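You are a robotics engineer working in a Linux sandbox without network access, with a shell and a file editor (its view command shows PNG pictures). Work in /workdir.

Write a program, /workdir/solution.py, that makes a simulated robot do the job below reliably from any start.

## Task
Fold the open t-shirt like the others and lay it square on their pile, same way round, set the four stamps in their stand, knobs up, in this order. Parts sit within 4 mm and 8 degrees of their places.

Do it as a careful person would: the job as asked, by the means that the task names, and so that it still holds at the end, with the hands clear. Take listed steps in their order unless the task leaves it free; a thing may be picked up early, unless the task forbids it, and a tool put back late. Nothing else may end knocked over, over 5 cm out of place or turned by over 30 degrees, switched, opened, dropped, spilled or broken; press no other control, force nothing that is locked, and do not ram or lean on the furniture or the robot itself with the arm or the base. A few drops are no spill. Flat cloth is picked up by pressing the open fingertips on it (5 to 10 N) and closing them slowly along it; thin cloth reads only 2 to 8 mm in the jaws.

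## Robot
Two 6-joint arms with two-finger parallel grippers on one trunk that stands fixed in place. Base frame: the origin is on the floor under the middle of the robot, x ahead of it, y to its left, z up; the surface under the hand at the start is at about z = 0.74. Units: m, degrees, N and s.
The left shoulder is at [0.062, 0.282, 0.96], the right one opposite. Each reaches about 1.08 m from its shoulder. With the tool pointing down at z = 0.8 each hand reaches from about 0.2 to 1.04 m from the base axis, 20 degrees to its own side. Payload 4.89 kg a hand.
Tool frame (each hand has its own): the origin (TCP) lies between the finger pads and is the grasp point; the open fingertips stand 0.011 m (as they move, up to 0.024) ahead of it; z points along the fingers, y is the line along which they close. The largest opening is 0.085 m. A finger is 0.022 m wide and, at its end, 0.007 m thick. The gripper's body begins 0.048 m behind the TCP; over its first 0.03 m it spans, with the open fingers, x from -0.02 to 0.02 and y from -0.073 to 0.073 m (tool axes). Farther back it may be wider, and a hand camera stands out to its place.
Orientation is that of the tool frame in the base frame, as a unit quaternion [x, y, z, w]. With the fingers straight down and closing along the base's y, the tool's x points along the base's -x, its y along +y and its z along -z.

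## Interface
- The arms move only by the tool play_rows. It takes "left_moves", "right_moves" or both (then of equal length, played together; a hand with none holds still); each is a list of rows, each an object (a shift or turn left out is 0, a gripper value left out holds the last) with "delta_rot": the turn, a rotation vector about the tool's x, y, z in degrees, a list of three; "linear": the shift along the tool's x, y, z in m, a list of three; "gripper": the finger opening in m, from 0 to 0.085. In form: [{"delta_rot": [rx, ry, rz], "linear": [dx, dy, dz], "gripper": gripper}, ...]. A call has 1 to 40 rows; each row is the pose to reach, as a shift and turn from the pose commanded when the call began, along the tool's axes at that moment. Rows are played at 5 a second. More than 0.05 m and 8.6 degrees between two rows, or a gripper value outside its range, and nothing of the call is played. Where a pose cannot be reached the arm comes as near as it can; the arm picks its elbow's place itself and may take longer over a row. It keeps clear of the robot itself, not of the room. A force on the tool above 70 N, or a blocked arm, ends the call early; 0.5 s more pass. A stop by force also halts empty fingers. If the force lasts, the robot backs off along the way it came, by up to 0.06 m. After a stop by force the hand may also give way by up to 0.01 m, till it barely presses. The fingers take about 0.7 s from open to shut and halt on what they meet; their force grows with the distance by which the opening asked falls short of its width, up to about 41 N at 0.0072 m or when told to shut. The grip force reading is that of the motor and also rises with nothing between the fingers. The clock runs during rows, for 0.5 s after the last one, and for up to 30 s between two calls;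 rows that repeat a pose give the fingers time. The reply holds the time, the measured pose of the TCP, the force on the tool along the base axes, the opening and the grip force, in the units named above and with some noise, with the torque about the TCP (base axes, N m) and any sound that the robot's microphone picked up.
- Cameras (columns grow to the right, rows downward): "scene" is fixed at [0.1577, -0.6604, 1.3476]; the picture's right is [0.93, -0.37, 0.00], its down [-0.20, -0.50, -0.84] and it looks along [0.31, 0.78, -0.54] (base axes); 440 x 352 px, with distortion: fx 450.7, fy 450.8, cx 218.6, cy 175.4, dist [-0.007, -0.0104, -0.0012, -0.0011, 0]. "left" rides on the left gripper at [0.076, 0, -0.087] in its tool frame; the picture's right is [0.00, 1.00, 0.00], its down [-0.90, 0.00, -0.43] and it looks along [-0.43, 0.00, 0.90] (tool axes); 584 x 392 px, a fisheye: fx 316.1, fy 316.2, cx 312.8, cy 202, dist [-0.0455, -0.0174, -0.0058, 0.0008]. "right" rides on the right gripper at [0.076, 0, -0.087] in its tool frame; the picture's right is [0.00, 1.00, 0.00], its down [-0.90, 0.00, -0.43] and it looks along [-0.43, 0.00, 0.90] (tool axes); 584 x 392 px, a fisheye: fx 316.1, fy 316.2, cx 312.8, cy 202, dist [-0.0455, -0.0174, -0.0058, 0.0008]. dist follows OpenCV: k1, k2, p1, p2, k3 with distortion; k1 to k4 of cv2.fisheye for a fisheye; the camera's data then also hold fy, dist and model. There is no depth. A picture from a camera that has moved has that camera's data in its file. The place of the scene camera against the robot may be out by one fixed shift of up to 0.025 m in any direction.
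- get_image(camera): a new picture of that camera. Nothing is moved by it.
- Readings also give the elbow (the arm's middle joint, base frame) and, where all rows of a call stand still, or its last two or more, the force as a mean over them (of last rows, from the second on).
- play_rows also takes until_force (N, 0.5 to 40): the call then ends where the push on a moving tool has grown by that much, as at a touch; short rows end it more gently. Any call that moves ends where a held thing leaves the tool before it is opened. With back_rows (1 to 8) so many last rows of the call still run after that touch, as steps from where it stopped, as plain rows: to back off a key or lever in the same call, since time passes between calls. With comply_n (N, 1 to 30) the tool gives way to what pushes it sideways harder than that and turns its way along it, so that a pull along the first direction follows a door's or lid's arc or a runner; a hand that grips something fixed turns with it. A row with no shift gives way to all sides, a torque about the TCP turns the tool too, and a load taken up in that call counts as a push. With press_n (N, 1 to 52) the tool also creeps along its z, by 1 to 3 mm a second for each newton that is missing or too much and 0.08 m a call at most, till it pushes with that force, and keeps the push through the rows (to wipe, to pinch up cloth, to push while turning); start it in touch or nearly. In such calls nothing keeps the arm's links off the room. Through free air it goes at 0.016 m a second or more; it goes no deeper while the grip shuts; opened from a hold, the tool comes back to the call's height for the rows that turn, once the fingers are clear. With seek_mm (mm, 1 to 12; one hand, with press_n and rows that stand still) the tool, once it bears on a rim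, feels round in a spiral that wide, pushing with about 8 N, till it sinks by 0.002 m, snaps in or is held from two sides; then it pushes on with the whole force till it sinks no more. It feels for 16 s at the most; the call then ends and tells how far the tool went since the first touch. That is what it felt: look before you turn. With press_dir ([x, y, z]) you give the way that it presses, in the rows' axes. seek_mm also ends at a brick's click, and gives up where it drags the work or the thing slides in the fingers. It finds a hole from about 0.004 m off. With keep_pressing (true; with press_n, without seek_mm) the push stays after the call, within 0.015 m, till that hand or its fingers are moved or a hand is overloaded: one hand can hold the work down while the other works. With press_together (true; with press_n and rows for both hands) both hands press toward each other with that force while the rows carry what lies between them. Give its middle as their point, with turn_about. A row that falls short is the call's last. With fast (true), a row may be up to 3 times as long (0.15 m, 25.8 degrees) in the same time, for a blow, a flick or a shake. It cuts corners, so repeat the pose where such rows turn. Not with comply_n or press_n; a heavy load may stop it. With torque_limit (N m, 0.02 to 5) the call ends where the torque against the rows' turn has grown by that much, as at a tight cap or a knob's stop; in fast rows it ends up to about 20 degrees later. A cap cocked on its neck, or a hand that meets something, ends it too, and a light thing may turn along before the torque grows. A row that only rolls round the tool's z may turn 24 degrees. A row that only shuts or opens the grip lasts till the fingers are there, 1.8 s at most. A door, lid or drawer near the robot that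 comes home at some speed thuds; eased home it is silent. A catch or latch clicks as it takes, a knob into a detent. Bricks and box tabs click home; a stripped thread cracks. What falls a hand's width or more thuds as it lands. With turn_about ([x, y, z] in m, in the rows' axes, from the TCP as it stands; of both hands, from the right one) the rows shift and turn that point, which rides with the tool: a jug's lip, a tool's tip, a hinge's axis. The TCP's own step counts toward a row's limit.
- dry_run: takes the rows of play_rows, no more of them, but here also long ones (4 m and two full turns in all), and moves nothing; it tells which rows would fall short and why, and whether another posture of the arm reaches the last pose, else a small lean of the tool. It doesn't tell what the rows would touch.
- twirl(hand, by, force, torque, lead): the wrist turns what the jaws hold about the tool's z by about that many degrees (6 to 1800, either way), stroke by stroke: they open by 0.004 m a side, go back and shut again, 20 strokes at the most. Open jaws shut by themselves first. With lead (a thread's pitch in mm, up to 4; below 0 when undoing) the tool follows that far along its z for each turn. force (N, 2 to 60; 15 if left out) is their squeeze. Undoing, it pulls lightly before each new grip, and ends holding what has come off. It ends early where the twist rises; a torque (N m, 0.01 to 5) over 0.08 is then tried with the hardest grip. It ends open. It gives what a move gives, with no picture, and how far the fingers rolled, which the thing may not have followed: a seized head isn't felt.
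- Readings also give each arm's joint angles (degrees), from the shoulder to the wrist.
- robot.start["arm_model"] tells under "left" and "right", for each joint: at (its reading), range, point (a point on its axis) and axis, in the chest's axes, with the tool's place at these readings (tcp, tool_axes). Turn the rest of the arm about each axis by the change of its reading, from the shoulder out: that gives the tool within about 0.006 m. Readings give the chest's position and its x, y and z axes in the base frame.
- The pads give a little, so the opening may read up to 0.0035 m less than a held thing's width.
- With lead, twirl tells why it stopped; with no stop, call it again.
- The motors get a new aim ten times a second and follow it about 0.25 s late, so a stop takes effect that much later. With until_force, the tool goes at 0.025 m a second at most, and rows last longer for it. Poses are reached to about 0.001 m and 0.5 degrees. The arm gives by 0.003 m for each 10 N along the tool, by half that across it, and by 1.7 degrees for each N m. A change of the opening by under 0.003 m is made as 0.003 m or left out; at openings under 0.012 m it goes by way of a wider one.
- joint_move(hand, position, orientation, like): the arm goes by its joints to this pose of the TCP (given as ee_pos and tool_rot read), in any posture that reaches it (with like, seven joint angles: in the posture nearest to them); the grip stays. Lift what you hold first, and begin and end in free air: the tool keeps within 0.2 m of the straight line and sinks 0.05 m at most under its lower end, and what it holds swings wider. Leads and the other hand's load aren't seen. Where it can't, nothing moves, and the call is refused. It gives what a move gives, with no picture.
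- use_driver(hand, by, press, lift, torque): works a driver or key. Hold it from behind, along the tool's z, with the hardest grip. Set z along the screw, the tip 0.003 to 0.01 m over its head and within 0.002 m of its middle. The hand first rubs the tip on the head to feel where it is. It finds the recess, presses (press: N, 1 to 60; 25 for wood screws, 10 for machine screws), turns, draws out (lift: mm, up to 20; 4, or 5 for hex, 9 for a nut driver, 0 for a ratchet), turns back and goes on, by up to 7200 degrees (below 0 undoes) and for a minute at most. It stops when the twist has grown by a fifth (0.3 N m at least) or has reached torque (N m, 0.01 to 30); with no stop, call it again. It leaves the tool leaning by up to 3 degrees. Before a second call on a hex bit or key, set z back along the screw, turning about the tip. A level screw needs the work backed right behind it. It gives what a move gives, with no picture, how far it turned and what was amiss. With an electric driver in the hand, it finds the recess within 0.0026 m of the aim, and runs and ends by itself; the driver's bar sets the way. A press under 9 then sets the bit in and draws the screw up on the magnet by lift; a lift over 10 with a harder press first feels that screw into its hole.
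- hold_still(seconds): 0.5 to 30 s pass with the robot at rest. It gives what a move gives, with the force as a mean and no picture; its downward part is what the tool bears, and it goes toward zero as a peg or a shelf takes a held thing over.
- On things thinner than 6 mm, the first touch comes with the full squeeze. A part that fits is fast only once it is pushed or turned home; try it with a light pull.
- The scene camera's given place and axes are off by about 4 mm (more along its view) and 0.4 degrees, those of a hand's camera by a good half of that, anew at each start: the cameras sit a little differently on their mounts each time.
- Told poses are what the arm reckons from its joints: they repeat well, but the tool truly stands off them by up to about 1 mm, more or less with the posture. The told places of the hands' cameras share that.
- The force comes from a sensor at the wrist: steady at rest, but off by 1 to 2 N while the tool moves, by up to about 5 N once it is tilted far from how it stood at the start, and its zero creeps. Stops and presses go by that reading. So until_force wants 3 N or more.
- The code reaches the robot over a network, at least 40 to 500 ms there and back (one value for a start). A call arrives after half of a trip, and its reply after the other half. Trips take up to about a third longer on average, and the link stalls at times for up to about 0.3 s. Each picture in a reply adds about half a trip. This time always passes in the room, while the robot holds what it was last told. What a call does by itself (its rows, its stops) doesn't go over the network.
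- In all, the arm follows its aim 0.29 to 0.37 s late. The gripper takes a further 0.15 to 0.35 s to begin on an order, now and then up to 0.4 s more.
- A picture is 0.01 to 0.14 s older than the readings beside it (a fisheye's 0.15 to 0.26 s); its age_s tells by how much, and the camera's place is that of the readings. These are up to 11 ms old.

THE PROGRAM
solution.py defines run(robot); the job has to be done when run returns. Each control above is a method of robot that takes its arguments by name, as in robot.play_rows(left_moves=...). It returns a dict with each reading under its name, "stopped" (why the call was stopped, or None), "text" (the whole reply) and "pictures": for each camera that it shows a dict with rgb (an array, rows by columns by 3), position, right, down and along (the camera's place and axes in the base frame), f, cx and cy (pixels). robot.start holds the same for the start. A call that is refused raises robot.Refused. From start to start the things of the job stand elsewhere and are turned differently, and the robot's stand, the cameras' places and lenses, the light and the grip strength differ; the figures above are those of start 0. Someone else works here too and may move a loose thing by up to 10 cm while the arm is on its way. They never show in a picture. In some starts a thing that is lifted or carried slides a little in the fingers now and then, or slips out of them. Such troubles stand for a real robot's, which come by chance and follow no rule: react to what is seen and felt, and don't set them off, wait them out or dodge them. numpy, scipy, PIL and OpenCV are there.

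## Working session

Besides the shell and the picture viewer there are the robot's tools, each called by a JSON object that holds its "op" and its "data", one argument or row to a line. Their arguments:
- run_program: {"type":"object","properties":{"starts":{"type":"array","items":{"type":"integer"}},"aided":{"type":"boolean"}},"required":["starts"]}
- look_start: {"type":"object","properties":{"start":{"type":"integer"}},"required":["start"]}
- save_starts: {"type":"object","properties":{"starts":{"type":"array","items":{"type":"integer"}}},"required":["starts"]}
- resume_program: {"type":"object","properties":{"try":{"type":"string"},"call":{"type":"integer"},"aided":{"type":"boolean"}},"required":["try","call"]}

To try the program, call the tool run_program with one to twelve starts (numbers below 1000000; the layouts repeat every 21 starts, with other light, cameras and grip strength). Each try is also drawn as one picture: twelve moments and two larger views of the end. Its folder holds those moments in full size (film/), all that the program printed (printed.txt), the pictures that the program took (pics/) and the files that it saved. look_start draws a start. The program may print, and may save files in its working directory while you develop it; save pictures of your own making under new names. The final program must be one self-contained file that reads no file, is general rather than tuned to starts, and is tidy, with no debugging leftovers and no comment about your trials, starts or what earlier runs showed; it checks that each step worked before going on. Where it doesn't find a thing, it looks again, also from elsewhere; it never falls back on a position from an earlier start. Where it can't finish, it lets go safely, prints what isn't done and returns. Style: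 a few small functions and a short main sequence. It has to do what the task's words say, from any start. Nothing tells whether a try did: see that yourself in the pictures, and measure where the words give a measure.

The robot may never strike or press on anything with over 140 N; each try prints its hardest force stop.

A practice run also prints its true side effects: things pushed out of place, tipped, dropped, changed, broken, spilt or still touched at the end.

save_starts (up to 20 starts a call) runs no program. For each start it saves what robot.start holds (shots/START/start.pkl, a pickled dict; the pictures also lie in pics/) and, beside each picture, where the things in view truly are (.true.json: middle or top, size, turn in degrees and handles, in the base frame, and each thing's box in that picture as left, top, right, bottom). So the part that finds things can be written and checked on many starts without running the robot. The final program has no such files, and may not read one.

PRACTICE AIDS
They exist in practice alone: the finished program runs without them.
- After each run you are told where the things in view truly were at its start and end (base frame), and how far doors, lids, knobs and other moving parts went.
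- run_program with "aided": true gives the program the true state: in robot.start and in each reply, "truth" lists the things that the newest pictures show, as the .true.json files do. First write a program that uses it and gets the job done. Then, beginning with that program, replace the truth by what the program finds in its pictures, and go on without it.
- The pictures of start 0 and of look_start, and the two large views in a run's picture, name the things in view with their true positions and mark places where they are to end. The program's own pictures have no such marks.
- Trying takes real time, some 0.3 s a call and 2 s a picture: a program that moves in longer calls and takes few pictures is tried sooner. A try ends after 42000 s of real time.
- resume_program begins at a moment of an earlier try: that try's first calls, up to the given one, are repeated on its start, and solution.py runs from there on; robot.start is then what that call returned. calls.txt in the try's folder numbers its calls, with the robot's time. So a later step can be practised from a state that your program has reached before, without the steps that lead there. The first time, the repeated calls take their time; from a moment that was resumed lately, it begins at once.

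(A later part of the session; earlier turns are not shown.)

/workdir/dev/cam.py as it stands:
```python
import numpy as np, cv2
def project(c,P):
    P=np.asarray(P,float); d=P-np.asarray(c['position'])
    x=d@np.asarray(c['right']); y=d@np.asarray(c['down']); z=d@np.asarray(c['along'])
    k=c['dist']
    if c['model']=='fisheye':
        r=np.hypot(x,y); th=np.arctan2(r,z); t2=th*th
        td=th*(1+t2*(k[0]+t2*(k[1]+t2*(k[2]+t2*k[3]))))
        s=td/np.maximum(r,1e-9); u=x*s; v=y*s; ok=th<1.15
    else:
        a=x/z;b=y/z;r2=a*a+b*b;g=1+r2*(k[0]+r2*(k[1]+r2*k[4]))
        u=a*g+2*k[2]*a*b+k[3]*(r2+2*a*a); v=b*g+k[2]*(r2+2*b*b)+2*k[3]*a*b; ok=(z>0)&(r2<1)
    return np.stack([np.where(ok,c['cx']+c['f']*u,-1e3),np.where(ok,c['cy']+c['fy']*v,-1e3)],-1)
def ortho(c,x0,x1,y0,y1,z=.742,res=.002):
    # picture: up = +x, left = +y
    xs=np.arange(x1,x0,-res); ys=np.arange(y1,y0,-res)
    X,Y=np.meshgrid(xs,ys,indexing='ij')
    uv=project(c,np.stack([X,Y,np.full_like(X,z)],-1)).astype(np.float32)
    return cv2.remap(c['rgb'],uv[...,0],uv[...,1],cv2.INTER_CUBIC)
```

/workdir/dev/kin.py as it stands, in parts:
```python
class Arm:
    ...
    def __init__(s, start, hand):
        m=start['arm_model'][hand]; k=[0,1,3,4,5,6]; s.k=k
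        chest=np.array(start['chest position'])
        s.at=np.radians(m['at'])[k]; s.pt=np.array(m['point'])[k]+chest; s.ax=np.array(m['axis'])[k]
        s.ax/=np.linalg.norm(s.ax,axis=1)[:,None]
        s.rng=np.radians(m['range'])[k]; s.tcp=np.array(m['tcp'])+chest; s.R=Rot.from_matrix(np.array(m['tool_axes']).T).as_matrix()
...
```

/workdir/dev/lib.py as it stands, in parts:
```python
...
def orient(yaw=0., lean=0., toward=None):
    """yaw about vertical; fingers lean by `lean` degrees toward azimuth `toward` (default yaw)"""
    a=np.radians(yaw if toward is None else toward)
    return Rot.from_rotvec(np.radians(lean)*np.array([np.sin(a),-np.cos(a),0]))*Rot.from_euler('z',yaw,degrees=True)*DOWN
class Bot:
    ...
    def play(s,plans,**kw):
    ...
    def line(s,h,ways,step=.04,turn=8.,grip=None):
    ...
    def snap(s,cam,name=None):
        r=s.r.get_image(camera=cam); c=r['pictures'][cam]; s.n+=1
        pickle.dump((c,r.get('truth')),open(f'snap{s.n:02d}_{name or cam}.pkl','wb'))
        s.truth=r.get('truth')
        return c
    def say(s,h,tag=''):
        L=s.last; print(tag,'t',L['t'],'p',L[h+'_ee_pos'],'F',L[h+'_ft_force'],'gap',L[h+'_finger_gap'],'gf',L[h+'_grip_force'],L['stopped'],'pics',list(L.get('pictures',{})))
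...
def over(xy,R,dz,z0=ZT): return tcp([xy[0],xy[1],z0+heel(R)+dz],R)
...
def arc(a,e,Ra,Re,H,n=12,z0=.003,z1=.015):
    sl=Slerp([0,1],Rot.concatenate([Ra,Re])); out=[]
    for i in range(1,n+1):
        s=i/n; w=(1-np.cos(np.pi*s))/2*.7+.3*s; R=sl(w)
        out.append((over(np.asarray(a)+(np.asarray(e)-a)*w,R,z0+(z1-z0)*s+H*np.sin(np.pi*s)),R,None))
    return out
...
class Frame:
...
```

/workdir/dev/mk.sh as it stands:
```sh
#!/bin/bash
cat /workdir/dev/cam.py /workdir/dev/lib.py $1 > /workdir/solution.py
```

{"op": "run_program", "data": {
  "starts": [3,14,17],
  "aided": true
}}

```text
start 3: the program ran to its end; ended at 57 s after 34 calls; force stops 0; side effects: none; picture: runs/005_start3/film.png
truly, at the start (base frame, m): blue t-shirt middle [0.744, 0.25, 0.742], its own corners (two of the hem, then the upper outer ends) [[0.966, 0.428, 0.742], [0.984, 0.096, 0.742], [0.642, -0.008, 0.743], [0.616, 0.496, 0.743]], the middle of its top edge [0.541, 0.239, 0.742], 100% lying open; round stamp middle [0.789, 0.005, 0.763], turned -69.0 degrees; round stamp middle [0.901, -0.16, 0.763], turned -62.0 degrees; round stamp middle [0.863, 0.042, 0.763], turned -89.0 degrees; round stamp middle [0.83, -0.077, 0.763], turned 30.0 degrees; stamp stand middle [0.685, -0.15, 0.749], turned 90.0 degrees; napkin middle [0.37, 0.26, 0.741], its own corners [[0.206, 0.127, 0.741], [0.502, 0.097, 0.742], [0.528, 0.392, 0.741], [0.242, 0.422, 0.741]], 99% lying open; hexagonal resist block middle [0.5, 0.545, 0.758], turned -73.0 degrees; blue indigo pot middle [0.425, 0.545, 0.766], turned -90.0 degrees; kit case middle [0.395, -0.11, 0.757], turned -90.0 degrees; triangular resist block middle [0.356, 0.547, 0.758], turned -73.0 degrees
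truly, at the end (base frame, m): blue t-shirt middle [0.753, 0.289, 0.746], its own corners (two of the hem, then the upper outer ends) [[0.975, 0.411, 0.742], [0.977, 0.229, 0.765], [0.658, 0.275, 0.751], [0.626, 0.48, 0.742]], the middle of its top edge [0.556, 0.222, 0.742], 67% lying open; round stamp middle [0.789, 0.005, 0.763], turned -69.0 degrees; round stamp middle [0.901, -0.16, 0.763], turned -62.0 degrees; round stamp middle [0.863, 0.042, 0.763], turned -89.0 degrees; round stamp middle [0.83, -0.077, 0.763], turned 30.0 degrees; stamp stand middle [0.685, -0.15, 0.749], turned 90.0 degrees; kit case middle [0.395, -0.11, 0.757], turned -90.0 degrees; napkin middle [0.37, 0.26, 0.741], its own corners [[0.206, 0.127, 0.741], [0.502, 0.097, 0.742], [0.528, 0.392, 0.741], [0.242, 0.422, 0.741]], 99% lying open; hexagonal resist block middle [0.5, 0.545, 0.758], turned -73.0 degrees
two
pinch t 12.6 p [0.9594, 0.1197, 0.7679] F [-1.1, -0.2, 6.7] gap 0.004 gf 3.6 None pics []
pinch t 21.2 p [0.6743, 0.0177, 0.7661] F [1.1, 0.5, 7.2] gap 0.0052 gf 5.3 None pics []
 t 27.7 p [0.9522, 0.2331, 0.7781] F [0.2, 0.1, 0.6] gap 0.0023 gf 35.3 None pics []
 t 27.7 p [0.6532, 0.291, 0.7799] F [-0.1, 0.2, 0.6] gap 0.0049 gf 5.1 None pics []
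[{'name': 'blue t-shirt', 'centre': [0.752, 0.289, 0.746], 'corners': [[0.975, 0.412, 0.742], [0.626, 0.48, 0.742], [0.553, 0.192, 0.75], [0.979, 0.189, 0.751]], 'top_z': 0.774, 'own_corners': [[0.975, 0.412, 0.742], [0.977, 0.229, 0.765], [0.658, 0.275, 0.751], [0.626, 0.48, 0.742]], 'lies_open': 0.67, 'neck': [0.556, 0.223, 0.742]}]
  off right [-0.     -0.0166  0.084 ] None
pinch t 41.2 p [0.9467, 0.4054, 0.7669] F [1.1, 0.0, 2.8] gap 0.0403 gf 0.3 None pics []
pinch t 44.2 p [0.6231, 0.4206, 0.837] F [-1.2, 0.9, 0.9] gap 0.0 gf 27.6 None pics []
 t 49.8 p [0.9498, 0.2881, 0.7815] F [1.3, 0.0, 0.8] gap 0.0403 gf 0.0 None pics []
 t 49.8 p [0.6373, 0.206, 0.7817] F [-0.6, 0.9, 0.6] gap 0.0 gf 27.7 None pics []
[{'name': 'blue t-shirt', 'centre': [0.753, 0.289, 0.746], 'corners': [[0.975, 0.411, 0.742], [0.626, 0.48, 0.742], [0.553, 0.191, 0.749], [0.979, 0.189, 0.751]], 'top_z': 0.774, 'own_corners': [[0.975, 0.411, 0.742], [0.977, 0.229, 0.765], [0.658, 0.275, 0.751], [0.626, 0.48, 0.742]], 'lies_open': 0.67, 'neck': [0.556, 0.222, 0.742]}]

start 14: the program ran to its end; ended at 84 s after 36 calls; force stops 0; side effects: none; picture: runs/005_start14/film.png
truly, at the start (base frame, m): blue t-shirt middle [0.744, 0.25, 0.742], its own corners (two of the hem, then the upper outer ends) [[0.966, 0.428, 0.742], [0.984, 0.096, 0.742], [0.642, -0.008, 0.743], [0.616, 0.496, 0.743]], the middle of its top edge [0.541, 0.239, 0.742], 100% lying open; round stamp middle [0.831, 0.015, 0.763], turned 92.0 degrees; round stamp middle [0.949, -0.202, 0.763], turned -81.0 degrees; round stamp middle [0.773, -0.263, 0.763], turned 153.0 degrees; round stamp middle [0.817, -0.178, 0.763], turned -119.0 degrees; kit case middle [0.395, -0.11, 0.757], turned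 -90.0 degrees; napkin middle [0.37, 0.26, 0.741], its own corners [[0.206, 0.127, 0.741], [0.502, 0.097, 0.742], [0.528, 0.392, 0.741], [0.242, 0.422, 0.741]], 99% lying open; stamp stand middle [0.685, -0.15, 0.749], turned 90.0 degrees
truly, at the end (base frame, m): blue t-shirt middle [0.758, 0.256, 0.75], its own corners (two of the hem, then the upper outer ends) [[0.978, 0.3, 0.753], [0.962, 0.283, 0.76], [0.665, 0.263, 0.75], [0.667, 0.214, 0.754]], the middle of its top edge [0.557, 0.235, 0.742], 39% lying open; round stamp middle [0.831, 0.015, 0.763], turned 92.0 degrees; round stamp middle [0.949, -0.202, 0.763], turned -81.0 degrees; round stamp middle [0.773, -0.263, 0.763], turned 153.0 degrees; round stamp middle [0.817, -0.178, 0.763], turned -119.0 degrees; stamp stand middle [0.685, -0.15, 0.749], turned 90.0 degrees; kit case middle [0.395, -0.11, 0.757], turned -90.0 degrees; napkin middle [0.37, 0.26, 0.741], its own corners [[0.206, 0.127, 0.741], [0.502, 0.097, 0.742], [0.528, 0.392, 0.741], [0.242, 0.422, 0.741]], 99% lying open; hexagonal resist block middle [0.5, 0.545, 0.758], turned -73.0 degrees
one
pinch t 12.1 p [0.6738, 0.0166, 0.7666] F [0.3, 0.2, 6.3] gap 0.0051 gf 6.3 None pics []
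[{'name': 'blue t-shirt', 'centre': [0.735, 0.286, 0.745], 'corners': [[0.627, 0.495, 0.743], [0.528, 0.185, 0.75], [0.901, 0.117, 0.742], [0.962, 0.412, 0.742]], 'top_z': 0.771, 'own_corners': [[0.962, 0.412, 0.742], [0.901, 0.117, 0.742], [0.639, 0.273, 0.755], [0.617, 0.488, 0.742]], 'lies_open': 0.72, 'neck': [0.541, 0.232, 0.742]}]
pinch t 29.6 p [0.8762, 0.1403, 0.7681] F [2.5, 0.3, 6.8] gap 0.0019 gf 32.1 None pics []
[{'name': 'blue t-shirt', 'centre': [0.745, 0.288, 0.745], 'corners': [[0.618, 0.486, 0.743], [0.531, 0.193, 0.755], [0.974, 0.175, 0.755], [0.966, 0.417, 0.742]], 'top_z': 0.771, 'own_corners': [[0.966, 0.417, 0.742], [0.977, 0.235, 0.762], [0.654, 0.271, 0.755], [0.618, 0.486, 0.743]], 'lies_open': 0.71, 'neck': [0.544, 0.23, 0.742]}]
pinch t 51.0 p [0.6499, 0.4744, 0.7664] F [0.2, -1.4, 8.6] gap 0.0043 gf 8.7 None pics []
[{'name': 'blue t-shirt', 'centre': [0.742, 0.251, 0.75], 'corners': [[0.962, 0.332, 0.749], [0.524, 0.287, 0.742], [0.531, 0.193, 0.754], [0.966, 0.186, 0.754]], 'top_z': 0.782, 'own_corners': [[0.968, 0.272, 0.75], [0.97, 0.246, 0.761], [0.65, 0.262, 0.751], [0.65, 0.209, 0.755]], 'lies_open': 0.39, 'neck': [0.543, 0.235, 0.742]}]
pinch t 72.7 p [0.9485, 0.2495, 0.7697] F [0.6, -0.4, 6.8] gap 0.0041 gf 7.6 None pics []
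[{'name': 'blue t-shirt', 'centre': [0.758, 0.256, 0.75], 'corners': [[0.975, 0.344, 0.755], [0.538, 0.289, 0.742], [0.545, 0.194, 0.755], [0.987, 0.221, 0.749]], 'top_z': 0.781, 'own_corners': [[0.978, 0.3, 0.753], [0.962, 0.283, 0.76], [0.665, 0.263, 0.75], [0.667, 0.214, 0.754]], 'lies_open': 0.39, 'neck': [0.557, 0.235, 0.742]}]

start 17: the program ran to its end; ended at 70 s after 34 calls; force stops 0; side effects: none; picture: runs/005_start17/film.png
truly, at the start (base frame, m): blue t-shirt middle [0.744, 0.25, 0.742], its own corners (two of the hem, then the upper outer ends) [[0.966, 0.428, 0.742], [0.984, 0.096, 0.742], [0.642, -0.008, 0.743], [0.616, 0.496, 0.743]], the middle of its top edge [0.541, 0.239, 0.742], 100% lying open; round stamp middle [0.871, -0.106, 0.763], turned 81.0 degrees; round stamp middle [0.946, -0.071, 0.763], turned -66.0 degrees; round stamp middle [0.923, -0.187, 0.763], turned -144.0 degrees; round stamp middle [0.842, -0.003, 0.763], turned 104.0 degrees; kit case middle [0.395, -0.11, 0.757], turned -90.0 degrees; stamp stand middle [0.685, -0.15, 0.749], turned 90.0 degrees; hexagonal resist block middle [0.5, 0.545, 0.758], turned -73.0 degrees; blue indigo pot middle [0.425, 0.545, 0.766], turned -90.0 degrees; napkin middle [0.37, 0.26, 0.741], its own corners [[0.206, 0.127, 0.741], [0.502, 0.097, 0.742], [0.528, 0.392, 0.741], [0.242, 0.422, 0.741]], 99% lying open; folded blue t-shirt middle [0.776, 0.65, 0.771], turned 77.0 degrees; folded blue t-shirt middle [0.778, 0.648, 0.75], turned 74.0 degrees; square resist block middle [0.462, 0.625, 0.758], turned -73.0 degrees; triangular resist block middle [0.356, 0.547, 0.758], turned -73.0 degrees
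truly, at the end (base frame, m): blue t-shirt middle [0.75, 0.261, 0.751], its own corners (two of the hem, then the upper outer ends) [[0.902, 0.409, 0.742], [0.978, 0.288, 0.753], [0.648, 0.266, 0.749], [0.622, 0.243, 0.762]], the middle of its top edge [0.559, 0.233, 0.742], 41% lying open; round stamp middle [0.871, -0.106, 0.763], turned 81.0 degrees; round stamp middle [0.946, -0.071, 0.763], turned -66.0 degrees; round stamp middle [0.923, -0.187, 0.763], turned -144.0 degrees; round stamp middle [0.842, -0.003, 0.763], turned 104.0 degrees; stamp stand middle [0.685, -0.15, 0.749], turned 90.0 degrees; kit case middle [0.395, -0.11, 0.757], turned -90.0 degrees; napkin middle [0.37, 0.26, 0.741], its own corners [[0.206, 0.127, 0.741], [0.502, 0.097, 0.742], [0.528, 0.392, 0.741], [0.242, 0.422, 0.741]], 99% lying open; hexagonal resist block middle [0.5, 0.545, 0.758], turned -73.0 degrees
twoV
pinch t 13.1 p [0.9646, 0.1179, 0.7689] F [-2.1, -0.7, 6.3] gap 0.0048 gf 4.4 None pics []
pinch t 21.5 p [0.6739, 0.0173, 0.7663] F [0.2, 1.0, 7.2] gap 0.0053 gf 4.9 None pics []
 t 28.7 p [0.9604, 0.2297, 0.7786] F [-0.8, -1.1, 0.7] gap 0.0044 gf 3.7 None pics []
 t 28.7 p [0.6518, 0.2914, 0.7774] F [1.4, 0.6, -0.4] gap 0.0044 gf 3.4 None pics []
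[{'name': 'blue t-shirt', 'centre': [0.75, 0.285, 0.745], 'corners': [[0.979, 0.404, 0.742], [0.634, 0.484, 0.742], [0.538, 0.179, 0.749], [0.979, 0.179, 0.747]], 'top_z': 0.772, 'own_corners': [[0.979, 0.404, 0.742], [0.98, 0.259, 0.756], [0.641, 0.267, 0.752], [0.634, 0.484, 0.742]], 'lies_open': 0.7, 'neck': [0.552, 0.23, 0.742]}]
pinch t 45.8 p [0.9532, 0.4047, 0.7677] F [0.0, -2.8, 6.6] gap 0.0 gf 22.1 None pics []
pinch t 53.8 p [0.6231, 0.4368, 0.7676] F [2.0, -0.5, 6.9] gap 0.0039 gf 3.6 None pics []
 t 61.1 p [0.9575, 0.2936, 0.7785] F [-0.6, -1.6, 0.7] gap 0.0 gf 21.2 None pics []
 t 61.1 p [0.6359, 0.206, 0.7777] F [0.9, 1.8, 0.8] gap 0.0037 gf 2.8 None pics []
[{'name': 'blue t-shirt', 'centre': [0.75, 0.261, 0.751], 'corners': [[0.902, 0.409, 0.742], [0.538, 0.285, 0.742], [0.549, 0.181, 0.749], [0.986, 0.209, 0.746]], 'top_z': 0.78, 'own_corners': [[0.902, 0.409, 0.742], [0.978, 0.288, 0.753], [0.648, 0.266, 0.749], [0.622, 0.243, 0.762]], 'lies_open': 0.41, 'neck': [0.559, 0.233, 0.742]}]
```

```bash
cd /workdir; ls runs; for d in runs/*start{3,14,17}; do echo $d; ls -la --time-style=full-iso $d/*.pkl | awk '{print $7,$9}' | sed -n '1p;$p'; cut -c1-330 $d/printed.txt; done
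```

```text
002_start1
004_start0
005_start14
005_start17
005_start3
runs/005_start3
21:52:52.467089990 runs/005_start3/snap01_left.pkl
22:00:24.779392355 runs/005_start3/snap18_top.pkl
two
pinch t 12.6 p [0.9594, 0.1197, 0.7679] F [-1.1, -0.2, 6.7] gap 0.004 gf 3.6 None pics []
pinch t 21.2 p [0.6743, 0.0177, 0.7661] F [1.1, 0.5, 7.2] gap 0.0052 gf 5.3 None pics []
 t 27.7 p [0.9522, 0.2331, 0.7781] F [0.2, 0.1, 0.6] gap 0.0023 gf 35.3 None pics []
 t 27.7 p [0.6532, 0.291, 0.7799] F [-0.1, 0.2, 0.6] gap 0.0049 gf 5.1 None pics []
[{'name': 'blue t-shirt', 'centre': [0.752, 0.289, 0.746], 'corners': [[0.975, 0.412, 0.742], [0.626, 0.48, 0.742], [0.553, 0.192, 0.75], [0.979, 0.189, 0.751]], 'top_z': 0.774, 'own_corners': [[0.975, 0.412, 0.742], [0.977, 0.229, 0.765], [0.658, 0.275, 0.751], [0.626, 0.48, 0.742]], 'lies_open': 0.67, 'neck': [0.556, 0.223, 0.
  off right [-0.     -0.0166  0.084 ] None
pinch t 41.2 p [0.9467, 0.4054, 0.7669] F [1.1, 0.0, 2.8] gap 0.0403 gf 0.3 None pics []
pinch t 44.2 p [0.6231, 0.4206, 0.837] F [-1.2, 0.9, 0.9] gap 0.0 gf 27.6 None pics []
 t 49.8 p [0.9498, 0.2881, 0.7815] F [1.3, 0.0, 0.8] gap 0.0403 gf 0.0 None pics []
 t 49.8 p [0.6373, 0.206, 0.7817] F [-0.6, 0.9, 0.6] gap 0.0 gf 27.7 None pics []
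[{'name': 'blue t-shirt', 'centre': [0.753, 0.289, 0.746], 'corners': [[0.975, 0.411, 0.742], [0.626, 0.48, 0.742], [0.553, 0.191, 0.749], [0.979, 0.189, 0.751]], 'top_z': 0.774, 'own_corners': [[0.975, 0.411, 0.742], [0.977, 0.229, 0.765], [0.658, 0.275, 0.751], [0.626, 0.48, 0.742]], 'lies_open': 0.67, 'neck': [0.556, 0.222, 0
runs/005_start14
21:50:13.737851381 runs/005_start14/snap01_left.pkl
22:06:07.047850692 runs/005_start14/snap12_top.pkl
one
pinch t 12.1 p [0.6738, 0.0166, 0.7666] F [0.3, 0.2, 6.3] gap 0.0051 gf 6.3 None pics []
[{'name': 'blue t-shirt', 'centre': [0.735, 0.286, 0.745], 'corners': [[0.627, 0.495, 0.743], [0.528, 0.185, 0.75], [0.901, 0.117, 0.742], [0.962, 0.412, 0.742]], 'top_z': 0.771, 'own_corners': [[0.962, 0.412, 0.742], [0.901, 0.117, 0.742], [0.639, 0.273, 0.755], [0.617, 0.488, 0.742]], 'lies_open': 0.72, 'neck': [0.541, 0.232, 
pinch t 29.6 p [0.8762, 0.1403, 0.7681] F [2.5, 0.3, 6.8] gap 0.0019 gf 32.1 None pics []
[{'name': 'blue t-shirt', 'centre': [0.745, 0.288, 0.745], 'corners': [[0.618, 0.486, 0.743], [0.531, 0.193, 0.755], [0.974, 0.175, 0.755], [0.966, 0.417, 0.742]], 'top_z': 0.771, 'own_corners': [[0.966, 0.417, 0.742], [0.977, 0.235, 0.762], [0.654, 0.271, 0.755], [0.618, 0.486, 0.743]], 'lies_open': 0.71, 'neck': [0.544, 0.23, 
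pinch t 51.0 p [0.6499, 0.4744, 0.7664] F [0.2, -1.4, 8.6] gap 0.0043 gf 8.7 None pics []
[{'name': 'blue t-shirt', 'centre': [0.742, 0.251, 0.75], 'corners': [[0.962, 0.332, 0.749], [0.524, 0.287, 0.742], [0.531, 0.193, 0.754], [0.966, 0.186, 0.754]], 'top_z': 0.782, 'own_corners': [[0.968, 0.272, 0.75], [0.97, 0.246, 0.761], [0.65, 0.262, 0.751], [0.65, 0.209, 0.755]], 'lies_open': 0.39, 'neck': [0.543, 0.235, 0.74
pinch t 72.7 p [0.9485, 0.2495, 0.7697] F [0.6, -0.4, 6.8] gap 0.0041 gf 7.6 None pics []
[{'name': 'blue t-shirt', 'centre': [0.758, 0.256, 0.75], 'corners': [[0.975, 0.344, 0.755], [0.538, 0.289, 0.742], [0.545, 0.194, 0.755], [0.987, 0.221, 0.749]], 'top_z': 0.781, 'own_corners': [[0.978, 0.3, 0.753], [0.962, 0.283, 0.76], [0.665, 0.263, 0.75], [0.667, 0.214, 0.754]], 'lies_open': 0.39, 'neck': [0.557, 0.235, 0.74
runs/005_start17
21:52:55.610799414 runs/005_start17/snap01_left.pkl
22:05:01.507853635 runs/005_start17/snap18_top.pkl
twoV
pinch t 13.1 p [0.9646, 0.1179, 0.7689] F [-2.1, -0.7, 6.3] gap 0.0048 gf 4.4 None pics []
pinch t 21.5 p [0.6739, 0.0173, 0.7663] F [0.2, 1.0, 7.2] gap 0.0053 gf 4.9 None pics []
 t 28.7 p [0.9604, 0.2297, 0.7786] F [-0.8, -1.1, 0.7] gap 0.0044 gf 3.7 None pics []
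 t 28.7 p [0.6518, 0.2914, 0.7774] F [1.4, 0.6, -0.4] gap 0.0044 gf 3.4 None pics []
[{'name': 'blue t-shirt', 'centre': [0.75, 0.285, 0.745], 'corners': [[0.979, 0.404, 0.742], [0.634, 0.484, 0.742], [0.538, 0.179, 0.749], [0.979, 0.179, 0.747]], 'top_z': 0.772, 'own_corners': [[0.979, 0.404, 0.742], [0.98, 0.259, 0.756], [0.641, 0.267, 0.752], [0.634, 0.484, 0.742]], 'lies_open': 0.7, 'neck': [0.552, 0.23, 0.7
pinch t 45.8 p [0.9532, 0.4047, 0.7677] F [0.0, -2.8, 6.6] gap 0.0 gf 22.1 None pics []
pinch t 53.8 p [0.6231, 0.4368, 0.7676] F [2.0, -0.5, 6.9] gap 0.0039 gf 3.6 None pics []
 t 61.1 p [0.9575, 0.2936, 0.7785] F [-0.6, -1.6, 0.7] gap 0.0 gf 21.2 None pics []
 t 61.1 p [0.6359, 0.206, 0.7777] F [0.9, 1.8, 0.8] gap 0.0037 gf 2.8 None pics []
[{'name': 'blue t-shirt', 'centre': [0.75, 0.261, 0.751], 'corners': [[0.902, 0.409, 0.742], [0.538, 0.285, 0.742], [0.549, 0.181, 0.749], [0.986, 0.209, 0.746]], 'top_z': 0.78, 'own_corners': [[0.902, 0.409, 0.742], [0.978, 0.288, 0.753], [0.648, 0.266, 0.749], [0.622, 0.243, 0.762]], 'lies_open': 0.41, 'neck': [0.559, 0.233, 0
```

```bash
cd /workdir; cat > dev/snaps.py <<'E'
import sys,glob,cv2,numpy as np,pickle
sys.path.insert(0,'/workdir/dev'); from cam import *
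# snaps.py cols scale files...   (names with 'top' are drawn top-down)
cols=int(sys.argv[1]); sc=float(sys.argv[2]); ims=[]; W,H=int(584*sc),int(392*sc)
for f in sys.argv[3:]:
    c,tr=pickle.load(open(f,'rb')); im=c['rgb']
    if 'top' in f.split('/')[-1]:
        p=c['position']+c['along']*(.745-c['position'][2])/c['along'][2]
        t=[t for t in tr or [] if t['name']=='blue t-shirt']
        if t: p=t[0]['centre']
        im=ortho(c,p[0]-.26,p[0]+.26,p[1]-.3873,p[1]+.3873,.747,.52/H)
    s=min(W/im.shape[1],H/im.shape[0]); im=cv2.resize(im,None,fx=s,fy=s,interpolation=cv2.INTER_AREA)[:H,:W]
    im=(255*(im/255.)**.8).astype(np.uint8)
    im=cv2.copyMakeBorder(im,0,H-im.shape[0],0,W-im.shape[1],0); cv2.putText(im,f.split('/')[-2][4:]+' '+f.split('/')[-1][4:-4],(5,14),0,.45,(255,255,0),1); ims.append(im)
while len(ims)%cols: ims.append(ims[0]*0)
cv2.imwrite('/workdir/out/m.png',np.vstack([np.hstack(ims[i:i+cols]) for i in range(0,len(ims),cols)])[...,::-1])
E
python3 dev/snaps.py 4 .75 runs/005_start3/snap0{1,2,3,4,6,7,9}* runs/005_start17/snap{01,06,09,10,18}* runs/005_start14/*top*
```

```text
(no output)
```

View /workdir/out/m.png

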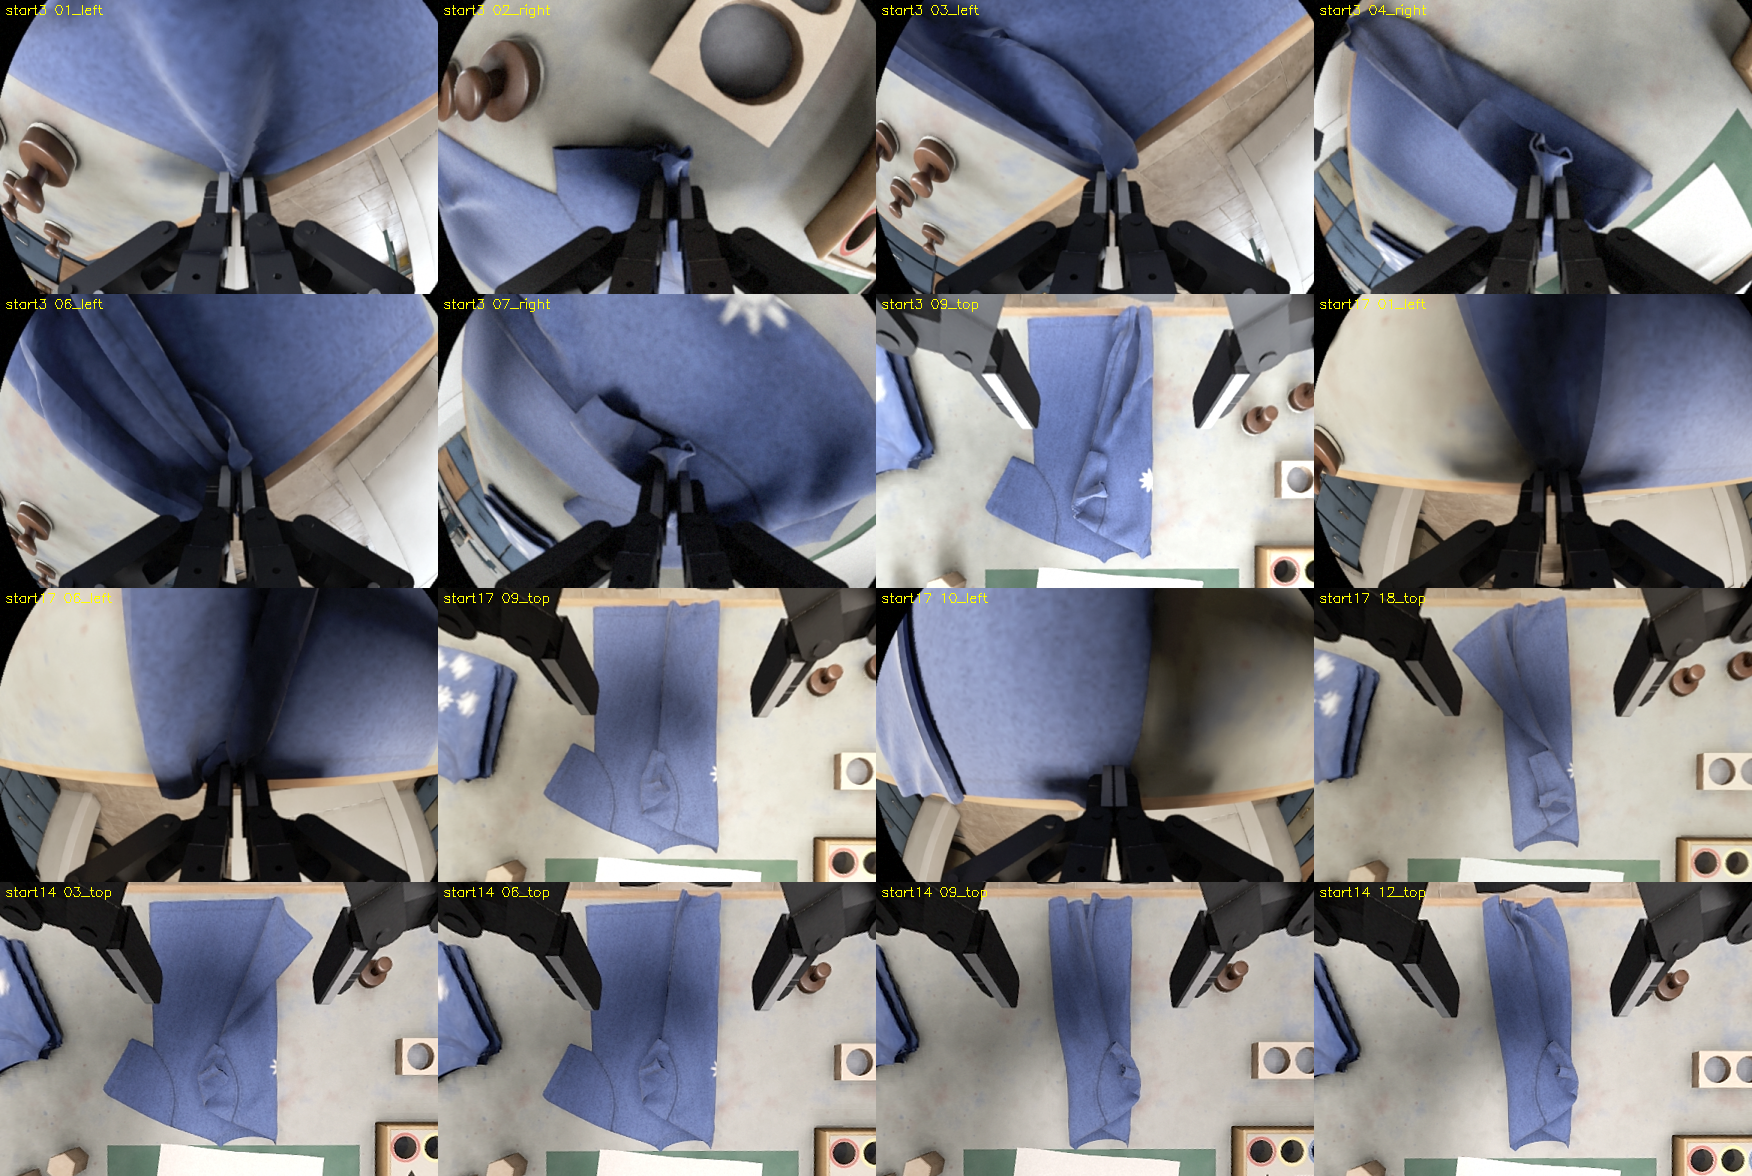

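```bash
cd /workdir; python3 dev/snaps.py 2 1.5 runs/005_start14/snap{03,04,06,09}* runs/005_start17/snap09* runs/005_start14/snap01*; cut -c1-60 runs/005_start14/calls.txt | tr '\n' ';'
```

```text
1 3.0 s play_rows;2 12.1 s play_rows;3 12.3 s get_image;4 15.7 s play_rows;5 16.0 s get_image;6 17.6 s play_rows;7 20.4 s play_rows;8 22.3 s play_rows;9 22.6 s get_image;10 25.6 s play_rows;11 29.6 s play_rows;12 29.9 s get_image;13 33.3 s play_rows;14 33.5 s get_image;15 35.3 s play_rows;16 38.0 s play_rows;17 39.9 s play_rows;18 40.1 s get_image;19 43.3 s play_rows;20 51.0 s play_rows;21 51.2 s get_image;22 54.6 s play_rows;23 54.9 s get_image;24 56.5 s play_rows;25 59.4 s play_rows;26 61.0 s play_rows;27 61.3 s get_image;28 64.3 s play_rows;29 72.7 s play_rows;30 73.0 s get_image;31 76.5 s play_rows;32 76.8 s get_image;33 78.4 s play_rows;34 81.2 s play_rows;35 83.1 s play_rows;36 83.4 s get_image;
```

View /workdir/out/m.png

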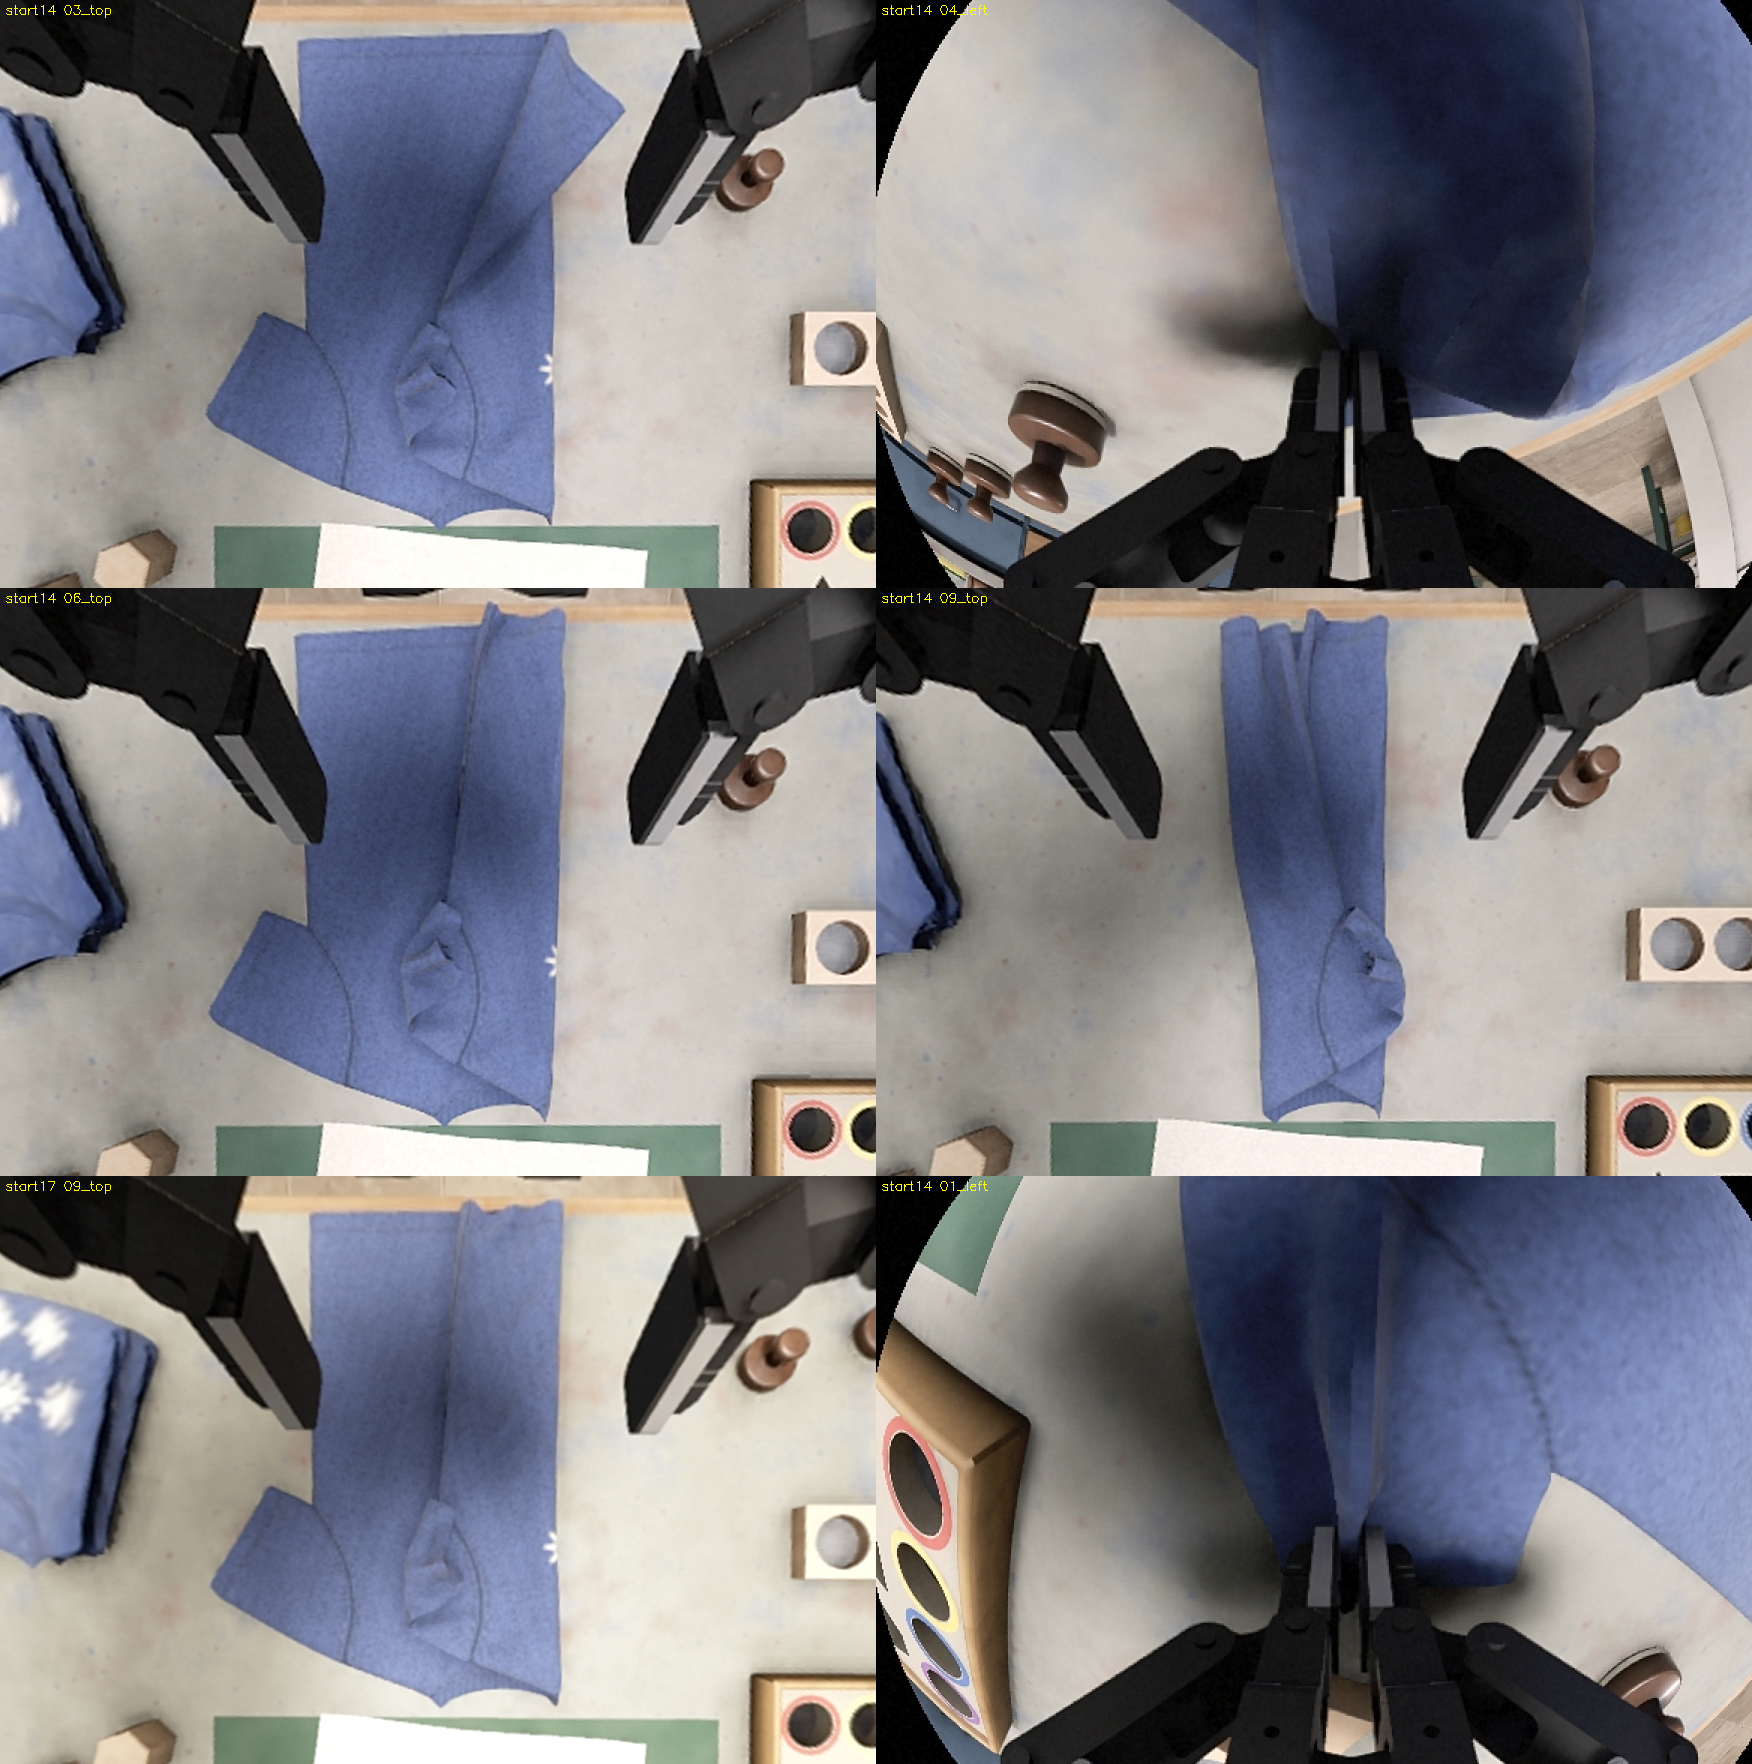

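```bash
cd /workdir; cat >> dev/lib.py <<'E'
import os,re,builtins
def print(*a):
    with open('log.txt','a') as f: builtins.print(*a,file=f)
def shirt_truth(b):
    t=[t for t in b.truth or [] if t['name']=='blue t-shirt']; return t[0] if t else None
def pinch2(b,h,op,shift,n=7,k=5):
    p,R=b.cmd[h]; sh=np.r_[shift,0.]
    b.play({h:[(p,R,None)]*4+[(p+sh*i/k,R,op*(1-i/k)) for i in range(1,k+1)]+[(p+sh,R,None)]*3},press_n=n,press_dir=[float(v) for v in R.inv().apply([0,0,-1])]); b.say(h,'pinch')
def reach(b,h,a,R,op,z0=ZT):
    b.play({h:b.line(h,[(over(a,R,.07,z0),R),(over(a,R,.02,z0),R),(over(a,R,.003,z0),R)],.048,8.4,grip=op)})
def unit(deg): return np.array([np.cos(np.radians(deg)),np.sin(np.radians(deg))])
E
python3 - <<'E'
import pickle
for s in (3,9,14,17,19): print(s,pickle.load(open(f'/workdir/shots/{s}/start.pkl','rb'))['left_ee_pos'])
E
cat > dev/e3.py <<'E'
def run(robot):
    b=Bot(robot); x=robot.start['left_ee_pos'][0]; print(os.getcwd())
    var={.5267:'a',.6684:'b',.5425:'c',.6666:'d',.6189:'e'}.get(round(x,4),'f'); print(var)
    S=Frame([.975,.262],183); F=.092; h='left'
    def look():
        b.play({h:b.line(h,[(b.cmd[h][0]+[0,0,.04],None),([.73,.25,1.02],orient(0,-15))],.048,8.4,grip=None)+[(np.array([.73,.25,1.02]),orient(0,-15),None)]})
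        b.snap('left','top'); print(shirt_truth(b))
    b.play({'right':b.line('right',[([.5,-.4,1.0],None)])})
    for s in (1,-1):
        inward=S.a-90*s           # azimuth of the carry
        T=np.array([.3374,.259]); c=np.array([-.867,-.498]); n=np.array([.498,-.867])
        def P(q): return S(q[0],s*q[1])
        def az(d): w=P(d)-S.H; return np.degrees(np.arctan2(w[1],w[0]))
        def near(a): return (a+90)%180-90
        op=.04 if var=='a' else .03; z1=.015 if var=='a' else .035; H=.085; lean0=0; lean1=0
        if var in 'ab': q=T+.035*c+(op/2+.008)*n; close=az(n); lean1=0 if var=='a' else 30
        elif var=='c': q=T+.03*c+.014*n; close=az(c); lean0=25; lean1=45
        elif var=='d': q=np.array([.328,.228]); close=inward; lean1=0
        elif var=='e': q=np.array([.21,.143]); close=inward; H=.045; z1=.02
        elif var=='f': q=np.array([.29,.195]); close=inward; H=.07; z1=.025
        yaw=near(close+90)
        if var=='c': yaw=az(n)+180; yaw=(yaw+180)%360-180
        a=P(q); e=P([q[0],2*F-q[1]+.01])
        Ra=orient(yaw,lean0,az(n)); Re=orient(yaw,lean1,inward+180)
        reach(b,h,a,Ra,op+0); sh=unit(close)*op/2*(var!='c')+(unit(close)*.003 if var=='c' else 0)
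        pinch2(b,h,op,sh); b.snap(h)
        b.play({h:arc(a+sh,e,Ra,Re,H,z1=z1)}); b.snap(h); b.say(h)
        p,R=b.cmd[h]; b.play({h:[(p+[0,0,.001*i],R,.04) for i in range(1,5)]})
        look()
E
dev/mk.sh dev/e3.py
```

```text
3 [0.5267, 0.2861, 1.0771]
9 [0.6684, 0.3446, 1.0778]
14 [0.5425, 0.1401, 1.0495]
17 [0.6666, 0.3375, 1.0]
19 [0.6189, 0.2215, 0.9868]
```

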